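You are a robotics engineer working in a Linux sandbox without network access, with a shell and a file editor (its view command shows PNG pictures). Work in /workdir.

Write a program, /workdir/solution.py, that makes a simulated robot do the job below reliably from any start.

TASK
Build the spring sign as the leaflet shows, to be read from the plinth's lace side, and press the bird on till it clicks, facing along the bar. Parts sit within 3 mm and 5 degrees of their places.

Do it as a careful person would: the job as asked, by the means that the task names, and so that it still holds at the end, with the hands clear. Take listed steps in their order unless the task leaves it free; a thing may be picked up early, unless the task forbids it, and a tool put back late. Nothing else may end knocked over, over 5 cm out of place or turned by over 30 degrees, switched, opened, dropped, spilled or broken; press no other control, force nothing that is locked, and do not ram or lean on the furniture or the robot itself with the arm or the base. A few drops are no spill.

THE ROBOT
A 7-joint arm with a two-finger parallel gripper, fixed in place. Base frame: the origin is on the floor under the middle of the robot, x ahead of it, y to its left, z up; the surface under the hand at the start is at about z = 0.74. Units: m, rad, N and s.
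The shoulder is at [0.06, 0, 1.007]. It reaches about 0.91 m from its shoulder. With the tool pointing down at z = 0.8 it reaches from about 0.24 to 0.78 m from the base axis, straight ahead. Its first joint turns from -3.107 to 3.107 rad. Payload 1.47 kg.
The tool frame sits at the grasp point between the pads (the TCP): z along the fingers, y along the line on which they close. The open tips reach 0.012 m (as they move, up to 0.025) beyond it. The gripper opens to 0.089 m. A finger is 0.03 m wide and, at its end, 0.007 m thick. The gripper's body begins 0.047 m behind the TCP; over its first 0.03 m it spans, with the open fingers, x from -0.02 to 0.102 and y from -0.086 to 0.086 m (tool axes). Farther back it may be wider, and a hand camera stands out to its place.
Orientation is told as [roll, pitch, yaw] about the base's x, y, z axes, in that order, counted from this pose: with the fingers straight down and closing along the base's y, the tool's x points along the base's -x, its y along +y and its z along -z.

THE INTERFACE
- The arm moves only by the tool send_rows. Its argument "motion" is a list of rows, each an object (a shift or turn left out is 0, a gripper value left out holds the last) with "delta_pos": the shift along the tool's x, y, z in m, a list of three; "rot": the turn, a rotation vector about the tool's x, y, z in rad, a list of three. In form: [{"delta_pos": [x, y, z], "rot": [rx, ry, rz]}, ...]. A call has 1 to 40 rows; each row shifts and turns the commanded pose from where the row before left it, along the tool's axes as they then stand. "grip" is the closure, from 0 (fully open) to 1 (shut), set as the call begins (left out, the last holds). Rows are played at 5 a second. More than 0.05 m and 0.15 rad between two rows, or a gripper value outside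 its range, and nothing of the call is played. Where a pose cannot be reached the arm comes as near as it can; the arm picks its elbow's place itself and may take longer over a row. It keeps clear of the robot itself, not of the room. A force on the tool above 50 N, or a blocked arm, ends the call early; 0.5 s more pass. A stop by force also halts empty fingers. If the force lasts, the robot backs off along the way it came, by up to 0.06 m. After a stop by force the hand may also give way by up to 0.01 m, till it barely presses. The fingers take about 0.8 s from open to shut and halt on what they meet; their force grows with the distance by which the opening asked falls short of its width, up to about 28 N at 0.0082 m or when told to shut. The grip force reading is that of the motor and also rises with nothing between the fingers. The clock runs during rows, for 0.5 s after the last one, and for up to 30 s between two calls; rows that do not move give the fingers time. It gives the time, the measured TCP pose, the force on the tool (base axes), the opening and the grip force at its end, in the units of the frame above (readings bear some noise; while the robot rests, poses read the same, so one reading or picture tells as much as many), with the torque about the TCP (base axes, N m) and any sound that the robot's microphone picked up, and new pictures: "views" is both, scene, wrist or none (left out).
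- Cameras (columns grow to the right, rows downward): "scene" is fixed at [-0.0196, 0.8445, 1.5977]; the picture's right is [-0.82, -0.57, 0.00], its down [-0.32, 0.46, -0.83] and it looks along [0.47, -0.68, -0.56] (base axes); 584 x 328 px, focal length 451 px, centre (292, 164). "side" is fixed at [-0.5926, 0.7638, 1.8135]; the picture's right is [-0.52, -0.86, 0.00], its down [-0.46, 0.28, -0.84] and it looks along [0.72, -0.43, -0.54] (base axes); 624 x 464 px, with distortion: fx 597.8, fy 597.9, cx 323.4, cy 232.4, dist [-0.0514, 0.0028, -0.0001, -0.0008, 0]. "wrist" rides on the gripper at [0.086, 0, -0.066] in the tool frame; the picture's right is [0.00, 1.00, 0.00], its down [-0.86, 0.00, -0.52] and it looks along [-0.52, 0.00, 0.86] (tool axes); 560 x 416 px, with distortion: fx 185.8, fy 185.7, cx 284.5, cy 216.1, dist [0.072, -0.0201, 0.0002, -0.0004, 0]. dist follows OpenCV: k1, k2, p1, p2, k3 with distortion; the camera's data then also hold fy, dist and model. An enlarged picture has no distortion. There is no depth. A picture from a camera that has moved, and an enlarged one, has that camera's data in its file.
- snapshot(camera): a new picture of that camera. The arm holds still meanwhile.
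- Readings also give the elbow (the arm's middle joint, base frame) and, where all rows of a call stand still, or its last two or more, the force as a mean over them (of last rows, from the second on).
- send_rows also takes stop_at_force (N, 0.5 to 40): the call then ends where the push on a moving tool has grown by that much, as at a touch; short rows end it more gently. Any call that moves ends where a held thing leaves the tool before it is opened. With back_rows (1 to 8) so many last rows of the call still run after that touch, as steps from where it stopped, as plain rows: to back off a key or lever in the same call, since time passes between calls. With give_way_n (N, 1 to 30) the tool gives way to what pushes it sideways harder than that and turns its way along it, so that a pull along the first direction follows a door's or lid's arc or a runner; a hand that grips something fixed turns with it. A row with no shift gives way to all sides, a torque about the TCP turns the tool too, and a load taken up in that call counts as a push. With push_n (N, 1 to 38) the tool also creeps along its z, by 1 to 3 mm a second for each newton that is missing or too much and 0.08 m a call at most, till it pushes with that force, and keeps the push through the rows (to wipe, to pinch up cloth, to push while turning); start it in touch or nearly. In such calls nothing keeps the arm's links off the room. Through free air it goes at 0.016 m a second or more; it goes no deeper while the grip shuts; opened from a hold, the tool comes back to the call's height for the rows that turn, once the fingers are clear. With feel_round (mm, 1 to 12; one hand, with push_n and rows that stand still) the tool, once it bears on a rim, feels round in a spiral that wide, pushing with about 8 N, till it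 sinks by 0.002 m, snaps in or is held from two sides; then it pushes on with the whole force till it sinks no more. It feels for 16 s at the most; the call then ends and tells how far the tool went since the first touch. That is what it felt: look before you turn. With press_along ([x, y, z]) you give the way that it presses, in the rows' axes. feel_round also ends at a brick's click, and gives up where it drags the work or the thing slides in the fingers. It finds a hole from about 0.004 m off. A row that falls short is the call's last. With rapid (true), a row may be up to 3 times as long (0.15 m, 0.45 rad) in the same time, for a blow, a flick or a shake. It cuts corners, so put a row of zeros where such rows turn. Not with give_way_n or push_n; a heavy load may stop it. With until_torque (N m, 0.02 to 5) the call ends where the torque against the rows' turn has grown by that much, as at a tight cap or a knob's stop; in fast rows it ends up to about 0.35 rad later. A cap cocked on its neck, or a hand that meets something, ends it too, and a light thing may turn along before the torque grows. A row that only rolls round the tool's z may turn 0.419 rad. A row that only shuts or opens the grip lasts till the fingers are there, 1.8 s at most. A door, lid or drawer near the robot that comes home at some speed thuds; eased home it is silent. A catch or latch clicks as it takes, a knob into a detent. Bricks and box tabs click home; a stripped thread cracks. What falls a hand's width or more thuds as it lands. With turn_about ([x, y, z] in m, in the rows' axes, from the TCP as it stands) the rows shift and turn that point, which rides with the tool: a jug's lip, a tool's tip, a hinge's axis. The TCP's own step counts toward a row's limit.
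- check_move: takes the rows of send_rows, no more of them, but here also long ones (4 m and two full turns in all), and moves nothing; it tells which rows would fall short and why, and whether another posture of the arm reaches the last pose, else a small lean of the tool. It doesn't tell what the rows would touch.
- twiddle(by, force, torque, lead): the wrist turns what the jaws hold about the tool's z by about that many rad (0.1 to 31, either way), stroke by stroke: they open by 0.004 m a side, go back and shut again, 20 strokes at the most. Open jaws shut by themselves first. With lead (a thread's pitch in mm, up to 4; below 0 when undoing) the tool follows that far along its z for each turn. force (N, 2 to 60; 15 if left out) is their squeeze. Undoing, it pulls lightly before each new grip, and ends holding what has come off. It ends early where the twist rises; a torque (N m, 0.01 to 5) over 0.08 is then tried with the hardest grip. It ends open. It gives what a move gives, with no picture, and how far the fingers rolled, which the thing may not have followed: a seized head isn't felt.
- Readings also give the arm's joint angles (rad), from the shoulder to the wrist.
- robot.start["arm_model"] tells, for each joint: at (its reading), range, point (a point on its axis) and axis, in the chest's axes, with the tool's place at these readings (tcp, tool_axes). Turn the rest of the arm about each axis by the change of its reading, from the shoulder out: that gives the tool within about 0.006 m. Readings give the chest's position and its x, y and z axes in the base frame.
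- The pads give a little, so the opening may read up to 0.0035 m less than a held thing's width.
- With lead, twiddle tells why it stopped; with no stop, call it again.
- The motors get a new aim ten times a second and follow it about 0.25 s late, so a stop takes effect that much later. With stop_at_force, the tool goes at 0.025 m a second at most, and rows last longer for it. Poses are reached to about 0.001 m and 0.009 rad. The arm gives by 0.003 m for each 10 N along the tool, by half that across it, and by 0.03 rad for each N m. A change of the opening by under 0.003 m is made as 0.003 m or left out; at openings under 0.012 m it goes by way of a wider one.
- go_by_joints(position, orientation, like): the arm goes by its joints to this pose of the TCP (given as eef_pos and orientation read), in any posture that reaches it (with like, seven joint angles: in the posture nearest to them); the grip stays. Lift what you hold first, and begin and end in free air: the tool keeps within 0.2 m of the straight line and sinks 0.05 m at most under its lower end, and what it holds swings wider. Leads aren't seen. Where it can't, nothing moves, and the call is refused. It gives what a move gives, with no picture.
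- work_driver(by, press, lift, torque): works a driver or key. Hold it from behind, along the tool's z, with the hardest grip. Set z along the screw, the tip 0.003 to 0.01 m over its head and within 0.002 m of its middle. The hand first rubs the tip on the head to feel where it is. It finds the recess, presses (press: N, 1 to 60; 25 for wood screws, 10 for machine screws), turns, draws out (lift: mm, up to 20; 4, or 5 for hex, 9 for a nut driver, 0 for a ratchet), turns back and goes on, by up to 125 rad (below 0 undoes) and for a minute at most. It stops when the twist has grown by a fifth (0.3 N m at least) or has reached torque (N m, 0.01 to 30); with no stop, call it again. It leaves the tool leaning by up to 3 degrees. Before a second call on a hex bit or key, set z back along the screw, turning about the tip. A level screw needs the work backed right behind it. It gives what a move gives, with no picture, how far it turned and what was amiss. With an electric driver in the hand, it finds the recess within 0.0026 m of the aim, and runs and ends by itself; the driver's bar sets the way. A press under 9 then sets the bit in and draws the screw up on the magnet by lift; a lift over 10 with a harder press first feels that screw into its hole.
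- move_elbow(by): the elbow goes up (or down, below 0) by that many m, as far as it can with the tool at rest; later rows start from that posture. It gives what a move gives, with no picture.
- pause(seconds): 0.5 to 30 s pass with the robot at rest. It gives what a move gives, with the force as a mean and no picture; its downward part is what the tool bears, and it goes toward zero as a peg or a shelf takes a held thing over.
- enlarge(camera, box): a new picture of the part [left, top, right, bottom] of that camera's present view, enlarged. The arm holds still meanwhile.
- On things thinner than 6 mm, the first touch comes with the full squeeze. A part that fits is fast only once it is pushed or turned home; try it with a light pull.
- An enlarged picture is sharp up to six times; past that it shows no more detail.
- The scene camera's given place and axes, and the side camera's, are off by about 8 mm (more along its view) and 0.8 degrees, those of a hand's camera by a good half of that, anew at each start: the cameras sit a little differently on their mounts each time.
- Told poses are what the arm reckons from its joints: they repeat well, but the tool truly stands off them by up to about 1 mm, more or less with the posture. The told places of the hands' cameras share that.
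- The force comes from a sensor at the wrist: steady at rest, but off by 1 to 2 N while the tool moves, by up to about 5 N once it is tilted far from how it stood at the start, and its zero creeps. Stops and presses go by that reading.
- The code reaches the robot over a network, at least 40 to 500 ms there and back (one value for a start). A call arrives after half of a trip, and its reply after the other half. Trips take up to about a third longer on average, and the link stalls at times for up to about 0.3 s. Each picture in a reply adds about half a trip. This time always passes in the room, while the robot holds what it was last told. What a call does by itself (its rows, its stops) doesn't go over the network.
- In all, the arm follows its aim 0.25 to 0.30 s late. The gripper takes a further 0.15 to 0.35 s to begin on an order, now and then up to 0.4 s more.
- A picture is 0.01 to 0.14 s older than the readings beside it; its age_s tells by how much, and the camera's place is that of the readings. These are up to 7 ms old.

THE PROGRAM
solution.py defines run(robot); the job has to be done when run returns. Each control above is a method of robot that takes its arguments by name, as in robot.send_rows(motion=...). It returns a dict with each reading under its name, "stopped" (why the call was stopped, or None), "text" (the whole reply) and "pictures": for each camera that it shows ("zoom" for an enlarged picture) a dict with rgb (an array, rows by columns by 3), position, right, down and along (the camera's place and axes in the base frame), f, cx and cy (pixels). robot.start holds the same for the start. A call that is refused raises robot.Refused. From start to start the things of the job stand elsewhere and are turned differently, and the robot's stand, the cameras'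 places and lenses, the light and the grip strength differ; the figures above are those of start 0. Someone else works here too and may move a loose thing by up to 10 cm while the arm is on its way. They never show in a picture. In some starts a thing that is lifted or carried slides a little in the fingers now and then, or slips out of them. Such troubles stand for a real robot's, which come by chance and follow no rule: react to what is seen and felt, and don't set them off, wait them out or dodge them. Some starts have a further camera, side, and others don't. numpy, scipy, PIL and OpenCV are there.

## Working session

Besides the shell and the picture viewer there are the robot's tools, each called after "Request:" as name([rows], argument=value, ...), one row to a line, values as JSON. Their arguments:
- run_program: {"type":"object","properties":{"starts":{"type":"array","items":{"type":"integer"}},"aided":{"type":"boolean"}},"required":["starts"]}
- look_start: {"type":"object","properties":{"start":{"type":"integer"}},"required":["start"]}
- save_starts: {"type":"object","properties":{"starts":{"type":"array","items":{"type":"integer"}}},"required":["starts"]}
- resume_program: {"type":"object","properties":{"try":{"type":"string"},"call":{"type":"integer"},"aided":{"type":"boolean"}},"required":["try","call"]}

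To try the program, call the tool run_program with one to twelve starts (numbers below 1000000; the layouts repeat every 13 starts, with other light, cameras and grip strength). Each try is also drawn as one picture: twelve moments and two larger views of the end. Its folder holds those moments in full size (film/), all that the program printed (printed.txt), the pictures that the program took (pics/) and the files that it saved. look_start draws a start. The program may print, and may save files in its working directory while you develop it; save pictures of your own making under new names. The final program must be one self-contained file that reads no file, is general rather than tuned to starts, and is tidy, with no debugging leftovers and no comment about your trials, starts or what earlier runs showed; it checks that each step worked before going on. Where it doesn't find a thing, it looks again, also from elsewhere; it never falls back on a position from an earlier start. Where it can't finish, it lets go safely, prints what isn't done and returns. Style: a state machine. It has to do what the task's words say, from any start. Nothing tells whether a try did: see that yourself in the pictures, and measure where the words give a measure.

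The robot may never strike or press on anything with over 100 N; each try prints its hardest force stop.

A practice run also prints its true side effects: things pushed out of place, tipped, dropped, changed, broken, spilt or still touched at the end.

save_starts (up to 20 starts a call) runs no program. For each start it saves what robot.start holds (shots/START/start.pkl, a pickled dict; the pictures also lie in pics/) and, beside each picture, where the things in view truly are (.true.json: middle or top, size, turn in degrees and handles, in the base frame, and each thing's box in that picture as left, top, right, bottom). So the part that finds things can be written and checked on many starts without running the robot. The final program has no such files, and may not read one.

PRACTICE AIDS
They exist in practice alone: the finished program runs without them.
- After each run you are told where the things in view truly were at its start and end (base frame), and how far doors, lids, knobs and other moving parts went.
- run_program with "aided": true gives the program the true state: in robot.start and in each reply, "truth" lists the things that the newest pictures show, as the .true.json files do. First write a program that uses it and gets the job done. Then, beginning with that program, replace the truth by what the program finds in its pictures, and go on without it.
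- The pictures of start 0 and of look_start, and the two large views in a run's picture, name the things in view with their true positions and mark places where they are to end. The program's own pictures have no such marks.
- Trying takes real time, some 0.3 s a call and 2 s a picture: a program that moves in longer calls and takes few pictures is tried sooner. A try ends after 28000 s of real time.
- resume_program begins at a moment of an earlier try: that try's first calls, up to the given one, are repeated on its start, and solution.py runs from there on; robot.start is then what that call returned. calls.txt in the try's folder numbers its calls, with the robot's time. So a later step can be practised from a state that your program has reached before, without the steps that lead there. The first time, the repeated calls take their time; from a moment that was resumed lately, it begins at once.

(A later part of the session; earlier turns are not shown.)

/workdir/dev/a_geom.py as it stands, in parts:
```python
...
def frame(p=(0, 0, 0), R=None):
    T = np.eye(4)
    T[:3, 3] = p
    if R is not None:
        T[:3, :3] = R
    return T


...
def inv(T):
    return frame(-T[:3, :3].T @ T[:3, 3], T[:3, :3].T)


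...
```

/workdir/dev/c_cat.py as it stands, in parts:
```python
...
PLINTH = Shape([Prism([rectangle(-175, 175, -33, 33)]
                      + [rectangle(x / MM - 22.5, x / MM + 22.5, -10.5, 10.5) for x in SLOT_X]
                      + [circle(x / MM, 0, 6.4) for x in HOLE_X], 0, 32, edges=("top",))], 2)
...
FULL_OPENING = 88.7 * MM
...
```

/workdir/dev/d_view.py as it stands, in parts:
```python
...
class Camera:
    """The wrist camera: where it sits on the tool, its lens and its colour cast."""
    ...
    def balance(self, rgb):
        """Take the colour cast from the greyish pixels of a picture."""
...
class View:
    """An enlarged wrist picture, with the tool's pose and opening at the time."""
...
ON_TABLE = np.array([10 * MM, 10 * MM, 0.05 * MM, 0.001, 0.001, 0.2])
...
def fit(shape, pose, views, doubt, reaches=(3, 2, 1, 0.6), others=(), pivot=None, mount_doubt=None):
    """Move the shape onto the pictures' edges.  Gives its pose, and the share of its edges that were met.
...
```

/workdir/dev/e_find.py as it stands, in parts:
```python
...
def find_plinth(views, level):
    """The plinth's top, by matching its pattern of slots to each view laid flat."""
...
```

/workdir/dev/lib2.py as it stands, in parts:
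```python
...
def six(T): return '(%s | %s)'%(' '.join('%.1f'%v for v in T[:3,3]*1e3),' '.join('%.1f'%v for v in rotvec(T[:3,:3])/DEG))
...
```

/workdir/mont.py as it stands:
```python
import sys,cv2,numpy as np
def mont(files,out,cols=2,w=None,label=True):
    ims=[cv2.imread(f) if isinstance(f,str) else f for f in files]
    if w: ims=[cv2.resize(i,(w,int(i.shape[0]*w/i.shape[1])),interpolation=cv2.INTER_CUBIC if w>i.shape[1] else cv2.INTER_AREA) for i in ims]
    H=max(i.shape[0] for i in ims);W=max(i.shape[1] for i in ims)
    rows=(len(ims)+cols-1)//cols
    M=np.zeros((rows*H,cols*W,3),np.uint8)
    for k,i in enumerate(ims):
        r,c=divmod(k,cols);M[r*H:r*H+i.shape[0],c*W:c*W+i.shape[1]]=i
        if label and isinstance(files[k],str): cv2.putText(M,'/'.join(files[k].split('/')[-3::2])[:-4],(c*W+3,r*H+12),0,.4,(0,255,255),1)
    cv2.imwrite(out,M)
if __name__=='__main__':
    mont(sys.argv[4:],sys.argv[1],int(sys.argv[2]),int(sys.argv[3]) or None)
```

```bash
cd /workdir && ./nt 018 0 '' 200 | tail -62; cat shots/0/*wrist*.true.json 2>/dev/null | head -c 600; ls shots/0 shots/0/pics
```

```text
324 c375 planned bird: w12 final True cost 0 tilt 0>0 end (637.1 4.8 898.2 | 0.1 0 -78.9)
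326 c378 hover bird: sup 0.99 like 0.85 d (0.9 -0.6 -0.1 | 0 0 0.4) #83
329 c384 closed bird: w 12.0 err (0.3 -0.3 0.6 | -0.1 0 -0.1) F [ 0.1 -0.1 -1. ] q [-0.7  0.8  0.2  1.5 -0.2  0.9 -2.5]
331 c386 hold bird: sup 0.76 w 12.0 d (-0.1 0.4 0.9 | 0 -0.5 0.3) #84
338 c388 hold bird: sup 0.75 w 12.0 d (0.1 0.1 -2.8 | 0.2 -0.7 -0.1) #85
339 c390 bar bird: 0.97 (-0.1 0.5 0.6 | 0 0 0)
339 c390 pic bird: #86
340 c391 lined bird: off (-0.2 0.2 0.1 | 0.1 -0.2 -0.3)
342 c392 sunk bird: off (-0.2 0.2 1.3 | 0.2 0.1 -0.3) F [-0.2  0.3  0. ] touch7  
343 c393 pushed bird: off (0.3 0 0.9 | -0.1 -0.2 0.2) F [0.4 0.1 3.5]  
343 c394 pushed bird: off (0.6 0.7 0.6 | 0.2 -0.1 0.2) F [0.2 0.3 6.8]  
344 c395 pushed bird: off (-0.1 1.4 0.5 | 0.2 -0.1 -0.2) F [ 0.   0.1 10.1]  
345 c396 pushed bird: off (0.2 1.0 0.2 | 0.4 -0.1 -0.3) F [-0.1  0.2 14. ]  
346 c397 pushed bird: off (0.2 0.8 0 | 0.2 0.2 0.2) F [ 0.2 -0.1 16.7]  
347 c398 pushed bird: off (0.5 0.4 -0.4 | 0.4 0.1 0.2) F [ 0.1  0.1 19.7]  ['heard: snap']
351 c404 eased bird: off (-0.1 -0.6 -0.2 | -0.3 0.1 -0.1) F [ 0.2 -0.2  1.8]  
355 c411 base bird: 0.79 (1.1 -0.1 0.4 | 0 0 -0.2)
355 c411 verified bird: sup 0.83 off (-1.3 1.8 -0.3 | -0.1 -0.5 0.3) #87 #88
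358 c415 base : 0.79 (-1.7 1.0 0 | 0 0 0.2)
358 c415 verified S: sup 0.87 off (0.3 0.8 0.1 | 0 -0.6 0.1)
358 c415 verified P: sup 0.93 off (0.2 0.4 0.4 | -0.1 0 0)
359 c415 verified R: sup 0.73 off (0.5 0 0.7 | -0.4 -0.8 -0.3)
359 c415 verified tulip: sup 0.88 off (0 0.5 1.0 | 0.6 0.2 -0.1)
360 c415 verified N: sup 0.77 off (-0.6 0 0.3 | -0.4 0.4 0.4)
360 c415 verified G: sup 0.82 off (-0.2 0.4 0.2 | 0 -0.3 -0.4)
360 c415 verified left post: sup 0.73 off (-0.5 0.7 14.9 | 0.1 1.4 0)
362 c419 base left post: 0.82 (0.5 -0.4 -0.2 | 0 -0.1 -0.2)
362 c419 verified left post: sup 0.88 off (-0.3 0.1 0 | -0.2 0 0) #89 #90
367 c423 base : 0.71 (-0.1 0.2 -0.1 | 0 0 0.1)
367 c423 verified S: sup 0.89 off (0.5 0 0 | -0.2 -0.1 0.1)
368 c423 verified P: sup 0.79 off (0.5 -0.4 0.6 | -0.2 -0.1 0.2)
368 c423 verified R: sup 0.91 off (0.4 -0.4 0.7 | -0.1 -0.2 0.1)
368 c423 verified tulip: sup 0.87 off (0.1 0 0.8 | 0.3 0 -0.3)
368 c423 verified N: sup 0.80 off (-0.8 -0.3 0.1 | -0.3 0.7 0.8)
368 c423 verified G: sup 0.90 off (-0.3 0 0.2 | 0 -0.7 0.3)
368 c423 verified left post: sup 0.93 off (0.6 -0.7 0 | -0.1 0.5 0)
368 c423 verified right post: sup 0.80 off (0 0 15.0 | 0 -0.1 0)
371 c427 base right post: 0.82 (1.1 -1.8 0.2 | 0 0 0.2)
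371 c427 verified right post: sup 0.90 off (0.1 -0.1 0.1 | -0.2 0.2 0) #91 #92
374 c431 base : 0.83 (-0.8 1.2 -0.3 | 0 0 -0.1)
374 c431 verified S: sup 0.92 off (0.1 0.9 -0.5 | -0.2 -0.4 0.1)
374 c431 verified P: sup 0.74 off (0.5 0.5 0.2 | -0.2 -0.5 0.1)
374 c431 verified R: sup 0.87 off (0.3 0.3 0.7 | 0 -0.3 -0.1)
374 c431 verified tulip: sup 0.88 off (0.1 0.8 0.5 | 0.5 0.3 0.1)
374 c431 verified N: sup 0.83 off (-0.7 0.4 0.1 | -0.1 0.5 0.6)
374 c431 verified G: sup 0.85 off (-0.2 0.7 0.2 | 0.2 -0.6 0)
374 c431 verified left post: sup 0.88 off (0.3 0 0 | -0.2 0.2 0)
374 c431 verified right post: sup 0.95 off (1.1 1.4 0.8 | 0.6 -1.3 0)
374 c431 verified bar: sup 0.98 off (0.5 2.8 -2.5 | -1.8 -0.1 -0.1)
374 c431 trouble bar: VERIFY no view from the front at (538.8 5.5 976.6 | 127.0 127.5 -0.1) from (556.3 -142.4 941.3 | -136.0 -78.8 -41.6) w 88.7
383 c442 base bar: 0.81 (-1.2 -0.2 0 | 0 0 0.1)
387 c446 base : 0.70 (1.4 0.4 0.3 | 0 0 0)
387 c446 verified S: sup 0.91 off (0.2 0.6 -0.1 | 0 -0.1 0)
387 c446 verified P: sup 0.81 off (0.2 0.1 0.5 | -0.1 0.2 0.3)
387 c446 verified R: sup 0.85 off (0.3 0 0.7 | -0.2 -0.2 0.1)
387 c446 verified tulip: sup 0.88 off (0 0.5 0.8 | 0.4 0.2 0)
387 c446 verified N: sup 0.82 off (-0.7 0.1 0.1 | -0.3 0.6 0.7)
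387 c446 verified G: sup 0.87 off (-0.3 0.4 0.1 | 0 -0.5 0.1)
387 c446 verified left post: sup 0.95 off (0.1 0 0 | -0.2 0.1 0)
388 c446 verified right post: sup 0.93 off (0.6 0.6 0 | 0.1 -0.4 0)
388 c446 verified bar: sup 0.97 off (0.5 2.4 -2.4 | -1.7 -0.3 -0.3)
388 c446 verified bird: sup 0.85 off (-0.5 1.0 0.1 | 0.1 -0.4 0.5)
shots/0:
pics
start.pkl

shots/0/pics:
000_scene.json
000_scene.png
000_scene.true.json
000_side.json
000_side.png
000_side.true.json
000_wrist.json
000_wrist.png
000_wrist.true.json
```

```bash
cd /workdir && python3 mont.py v/a.jpg 3 520 runs/018_start5/d062* runs/018_start5/d063* runs/018_start5/d064* runs/018_start10/d057* runs/018_start10/d058* runs/018_start10/d059*
```

```text
(no output)
```

View /workdir/v/a.jpg

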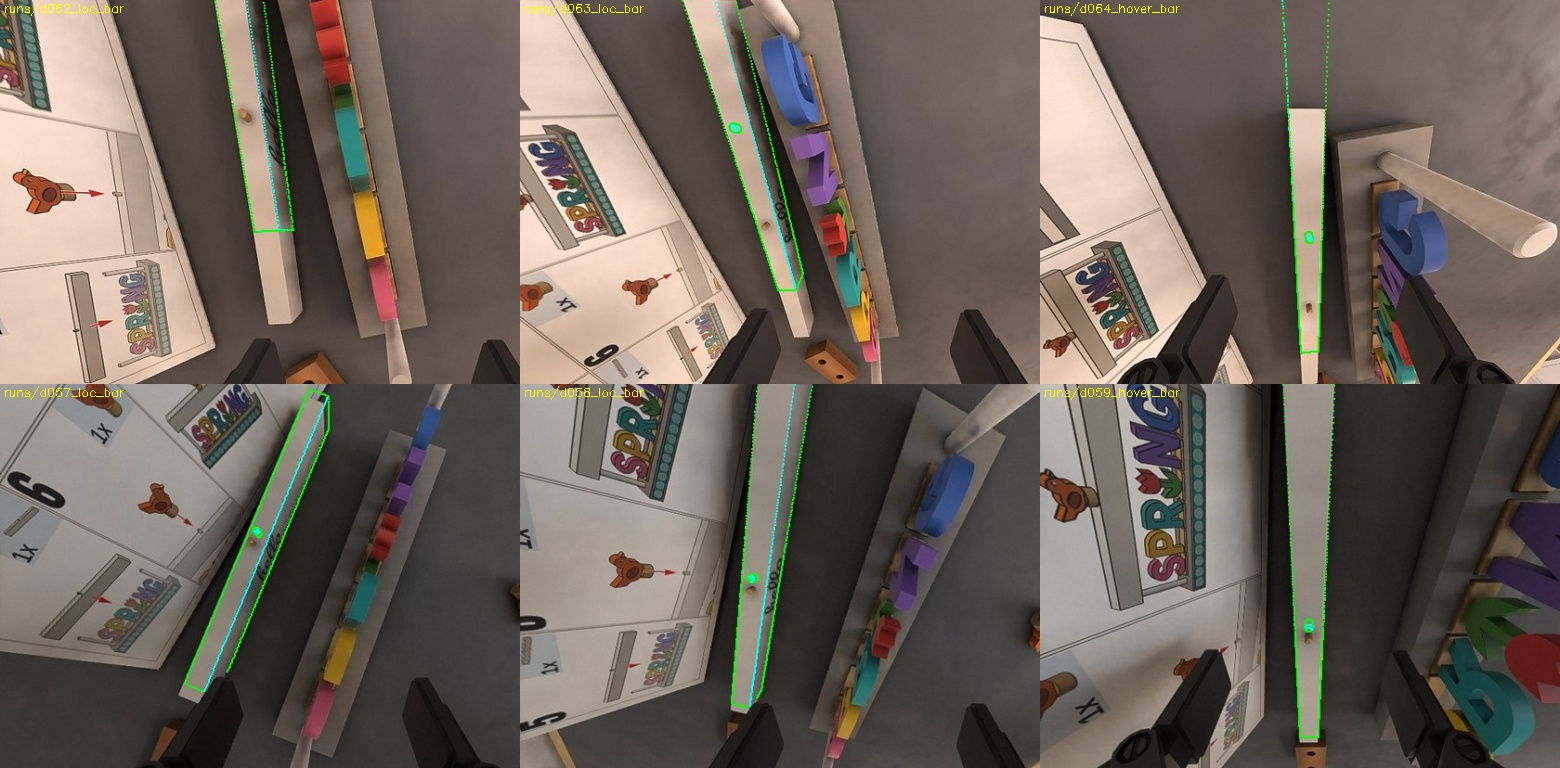

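```bash
cd /workdir && cat runs/01[4-8]_start*/notes.txt | grep ' hover ' | sed -E 's/.*hover ([a-zA-Z ]+): sup ([0-9.]+) like ([0-9.]+).*/\1 \2 \3/' | awk '{k=$1; if($2=="post")k="post"; print k,$(NF-1),$NF}' | sort -k1,1 -k2,2n | awk '{a[$1]=a[$1]" "$2"/"$3} END{for(k in a)print k":"substr(a[k],1,260)}'; echo; cat runs/01[4-8]_start*/notes.txt | grep ' hold ' | grep -v trouble| sed -E 's/.*hold ([a-zA-Z ]+): sup ([0-9.]+) .*/\1 \2/' | awk '{k=$1; if($2=="post")k="post"; print k,$NF}' | sort -k1,1 -k2,2n | awk '{a[$1]=a[$1]" "$2; n[$1]++} END{for(k in a)print k"("n[k]"):"substr(a[k],1,330)}'; ls runs/018_start2 | head -8; ls runs/018_start2/pics | head -12
```

```text
N: 0.92/0.86 0.93/0.85 0.94/0.82 0.95/0.81 0.98/0.81 0.99/0.87
P: 0.89/0.86 0.96/0.84 0.96/0.88 0.97/0.86 0.98/0.88
R: 0.90/0.84 0.94/0.84 0.95/0.88 0.97/0.83 0.97/0.88 0.99/0.84
S: 0.87/0.82 0.88/0.81 0.91/0.85 0.91/0.85 0.94/0.84 0.95/0.91 0.95/0.92 0.96/0.90 0.96/0.91 0.96/0.93 0.97/0.90 0.98/0.90 0.98/0.91 0.98/0.91 0.98/0.92
bird: 0.80/0.58 0.96/0.84 0.97/0.67 0.97/0.83 0.97/0.91 0.97/0.91 0.98/0.90 0.98/0.91 0.99/0.78 0.99/0.85 0.99/0.90
G: 0.92/0.82 0.93/0.82 0.93/0.85 0.94/0.78 0.95/0.79 0.95/0.87 0.97/0.81
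tulip: 0.91/0.65 0.92/0.65 0.96/0.64 0.98/0.62 0.99/0.63
post: 0.91/0.34 0.94/0.74 0.95/0.35 0.95/0.64 0.96/0.68 0.96/0.74 0.96/0.74 0.96/0.78 0.97/0.33 0.97/0.34 0.97/0.35 0.97/0.64 0.97/0.73 0.97/0.76 0.97/0.77 0.98/0.32 0.98/0.32 0.98/0.33 0.98/0.33 0.98/0.37 0.98/0.43 0.98/0.59 0.98/0.61 0.98/0.66 0.98/0.77 0.99/0.67
bar: 0.42/0.45 0.62/0.80 0.93/0.78 0.95/0.75 0.95/0.79 0.96/0.79 0.96/0.80 0.97/0.78 0.99/0.83

N(12): 0.94 0.95 0.95 0.95 0.96 0.96 0.96 0.96 0.97 0.97 0.98 0.98
P(10): 0.94 0.95 0.96 0.98 1.00 1.00 1.00 1.00 1.00 1.00
R(10): 0.90 0.93 0.94 0.94 0.96 0.96 0.99 0.99 0.99 0.99
S(12): 0.91 0.91 0.92 0.95 0.96 0.96 0.96 0.97 0.98 0.99 0.99 0.99
bird(22): 0.75 0.76 0.87 0.90 0.90 0.92 0.92 0.93 0.94 0.94 0.94 0.95 0.95 0.95 0.96 0.96 0.96 0.97 0.98 0.99 0.99 1.00
G(14): 0.95 0.95 0.95 0.96 0.96 0.97 0.98 0.98 0.99 0.99 1.00 1.00 1.00 1.00
tulip(10): 0.52 0.66 0.68 0.68 0.70 0.71 0.71 0.71 0.74 0.84
post(42): 0.66 0.70 0.72 0.78 0.79 0.80 0.80 0.82 0.83 0.85 0.85 0.87 0.87 0.87 0.88 0.88 0.89 0.89 0.90 0.91 0.91 0.91 0.91 0.91 0.91 0.92 0.92 0.93 0.93 0.93 0.94 0.94 0.94 0.95 0.95 0.96 0.96 0.97 0.97 0.98 0.98 0.99
bar(57): 0.17 0.39 0.41 0.41 0.42 0.42 0.42 0.43 0.43 0.44 0.44 0.44 0.44 0.45 0.45 0.45 0.47 0.47 0.47 0.48 0.49 0.50 0.56 0.58 0.58 0.58 0.59 0.60 0.60 0.60 0.61 0.61 0.63 0.64 0.65 0.65 0.65 0.65 0.66 0.66 0.71 0.77 0.77 0.85 0.86 0.86 0.87 0.89 0.89 0.90 0.90 0.90 0.91 0.91 0.91 0.91 0.91
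calls.txt
d001_loc_bar.jpg
d002_loc_bar.jpg
d003_hover_bar.jpg
d004_hold_bar.jpg
d005_hold_bar.jpg
d006_loc_S.jpg
d007_loc_S.jpg
000_scene.json
000_scene.png
000_side.json
000_side.png
000_wrist.json
000_wrist.png
003_zoom.json
003_zoom.png
005_zoom.json
005_zoom.png
008_zoom.json
008_zoom.png
```

```bash
cd /workdir && grep -H 'hold tulip' runs/018_start*/notes.txt | cut -c1-150; python3 mont.py v/a.jpg 3 520 $(for s in 0 2 5 7 10; do ls runs/018_start$s/d*hold_tulip* | head -2 | tail -1; done) runs/018_start2/pics/003_zoom.png
```

```text
runs/018_start0/notes.txt:160 c156 hold tulip: sup 0.68 w 12.7 d (0.3 0.0 0.3 | 0.3 -0.2 0.1) #32
runs/018_start0/notes.txt:164 c158 hold tulip: sup 0.74 w 12.7 d (0.1 -0.1 0.0 | -0.1 -0.1 0.1) #33
runs/018_start10/notes.txt:144 c122 hold tulip: sup 0.71 w 12.7 d (-0.7 -1.2 0.4 | -0.2 0.7 -0.3) #25
runs/018_start10/notes.txt:148 c124 hold tulip: sup 0.70 w 12.7 d (0.6 -0.0 0.5 | -0.1 -0.7 0.1) #26
runs/018_start2/notes.txt:171 c185 hold tulip: sup 0.84 w 12.8 d (-0.0 0.3 0.5 | 0.1 0.1 0.1) #33
runs/018_start2/notes.txt:179 c188 hold tulip: sup 0.68 w 12.8 d (-0.4 -0.1 -5.2 | -0.3 0.4 0.3) #34
runs/018_start5/notes.txt:168 c126 hold tulip: sup 0.66 w 12.3 d (0.3 -0.1 0.8 | 0.2 -0.3 0.0) #25
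runs/018_start5/notes.txt:172 c128 hold tulip: sup 0.71 w 12.3 d (0.0 -0.1 -0.2 | -0.1 0.1 0.1) #26
runs/018_start7/notes.txt:122 c124 hold tulip: sup 0.71 w 12.5 d (0.3 -0.0 0.5 | -0.1 -0.3 -0.1) #25
runs/018_start7/notes.txt:127 c126 hold tulip: sup 0.52 w 12.5 d (-0.1 0.0 -0.9 | 0.0 0.1 -0.0) #26
```

View /workdir/v/a.jpg

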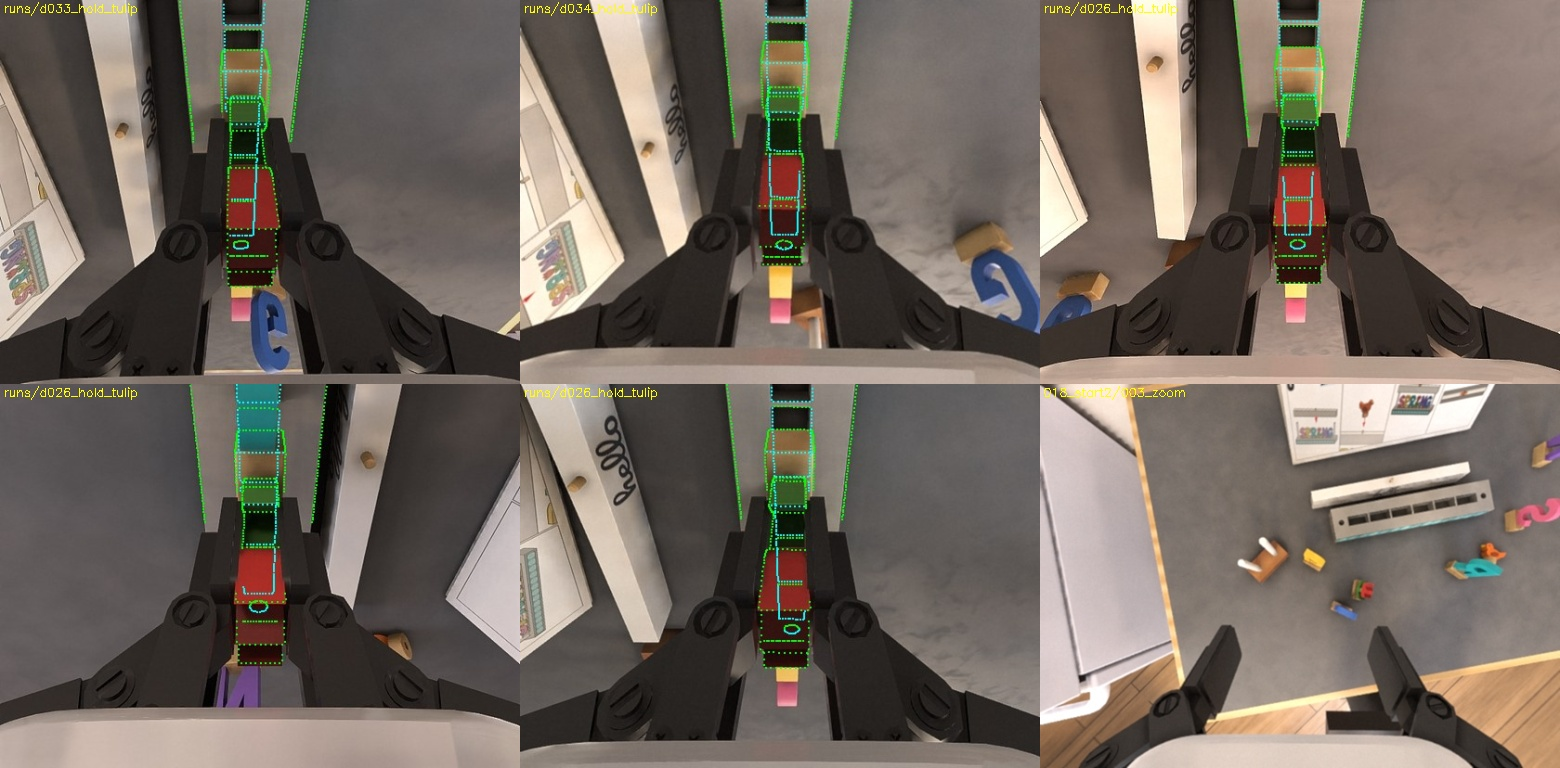

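```bash
cd /workdir && cat runs/018_start2/pics/003_zoom.json; echo; cat > dev/t18.py <<'E'
exec(open('dev/lib2.py').read())
import json,os
from PIL import Image
def pic(p):
    d=json.load(open(p[:-4]+'.json'));d['rgb']=np.array(Image.open(p).convert('RGB'));return d
def first_views(folder):
    w=pic(folder+'/pics/000_wrist.png')
    axes=np.array([w[k] for k in('right','down','along')]).T
    st=int(folder.split('start')[1])
    S=pickle.load(open(folder+'/states.pkl','rb'))[0][1]
    cam=Camera.__new__(Camera);cam.__dict__.update(S['cam'])
    V=[]
    for p in sorted(glob.glob(folder+'/pics/*_zoom.png'))[:5]:
        d=pic(p);T=frame(d['position'],Rotation.from_matrix(np.array([d[k] for k in('right','down','along')]).T).as_matrix())
        V.append(View(d,T@inv(cam.mount),FULL_OPENING,cam))
    cam.balance(np.vstack([v.raw for v in V]))
    return V
if __name__=='__main__':
  for f in sys.argv[1:]:
    V=first_views(f)
    for v in V:
        s,p,_=find_plinth([v],0.74);q,sup=fit(PLINTH,p,[v],ON_TABLE,(6,4,3,2))
        print(f[-8:],'%.2f'%s,six(p),'%.2f'%sup,six(q))
E
OMP_NUM_THREADS=1 python3 dev/t18.py runs/018_start2 runs/018_start7 runs/018_start4
```

```text
{"position": [0.5003, 0.2702, 1.142], "right": [0.0008, -1.0, -0.0014], "down": [-1.0, -0.0008, 0.0049], "along": [-0.0049, 0.0014, -1.0], "f": 183.9, "cx": 286.9, "cy": 218.3, "age_s": 0.026}
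8_start2 0.78 (662.7 40.5 740.0 | 0.0 0.0 -80.0) 0.95 (666.0 41.6 740.0 | 0.0 0.1 -79.3)
8_start2 0.80 (709.5 51.8 740.0 | 0.0 0.0 -80.0) 0.43 (710.3 51.1 740.0 | 0.0 0.0 -79.4)
8_start2 0.79 (666.2 38.1 740.0 | 0.0 0.0 -80.0) 0.76 (669.5 38.9 740.0 | -0.0 -0.0 -79.2)
8_start2 0.76 (663.8 34.6 740.0 | 0.0 0.0 -80.0) 0.76 (667.6 34.2 740.0 | -0.0 -0.0 -79.3)
8_start2 0.79 (663.3 37.6 740.0 | 0.0 0.0 -80.0) 0.81 (666.6 39.7 740.0 | -0.0 0.0 -79.2)
8_start7 0.79 (632.0 7.7 740.0 | 0.0 0.0 -80.0) 0.64 (635.1 7.5 740.0 | 0.0 0.0 -78.9)
8_start7 0.70 (638.4 5.8 740.0 | 0.0 0.0 -80.0) 0.71 (640.0 4.1 740.0 | 0.0 -0.0 -79.0)
8_start7 0.68 (636.5 -0.7 740.0 | 0.0 0.0 -80.0) 0.72 (639.4 0.4 740.0 | -0.0 -0.0 -79.1)
8_start7 0.77 (630.6 -1.7 740.0 | 0.0 0.0 -80.0) 0.70 (635.3 -3.2 740.0 | -0.0 -0.0 -79.1)
8_start7 0.80 (633.0 1.8 740.0 | 0.0 0.0 -80.0) 0.78 (635.6 1.9 740.0 | -0.0 -0.0 -79.0)
8_start4 0.79 (631.8 77.7 740.0 | 0.0 0.0 -80.0) 0.96 (633.5 77.5 740.0 | 0.0 0.0 -79.5)
8_start4 0.79 (631.8 77.7 740.0 | 0.0 0.0 -80.0) 1.00 (634.3 77.9 740.0 | 0.0 0.0 -79.3)
8_start4 0.82 (634.8 78.2 740.0 | 0.0 0.0 -80.0) 0.92 (636.5 79.7 740.0 | 0.0 0.1 -79.4)
8_start4 0.79 (635.3 75.3 740.0 | 0.0 0.0 -80.0) 0.97 (638.2 77.4 740.0 | 0.0 0.0 -79.5)
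8_start4 0.81 (632.3 74.8 740.0 | 0.0 0.0 -80.0) 0.96 (636.3 76.7 740.0 | -0.0 0.0 -79.5)
```

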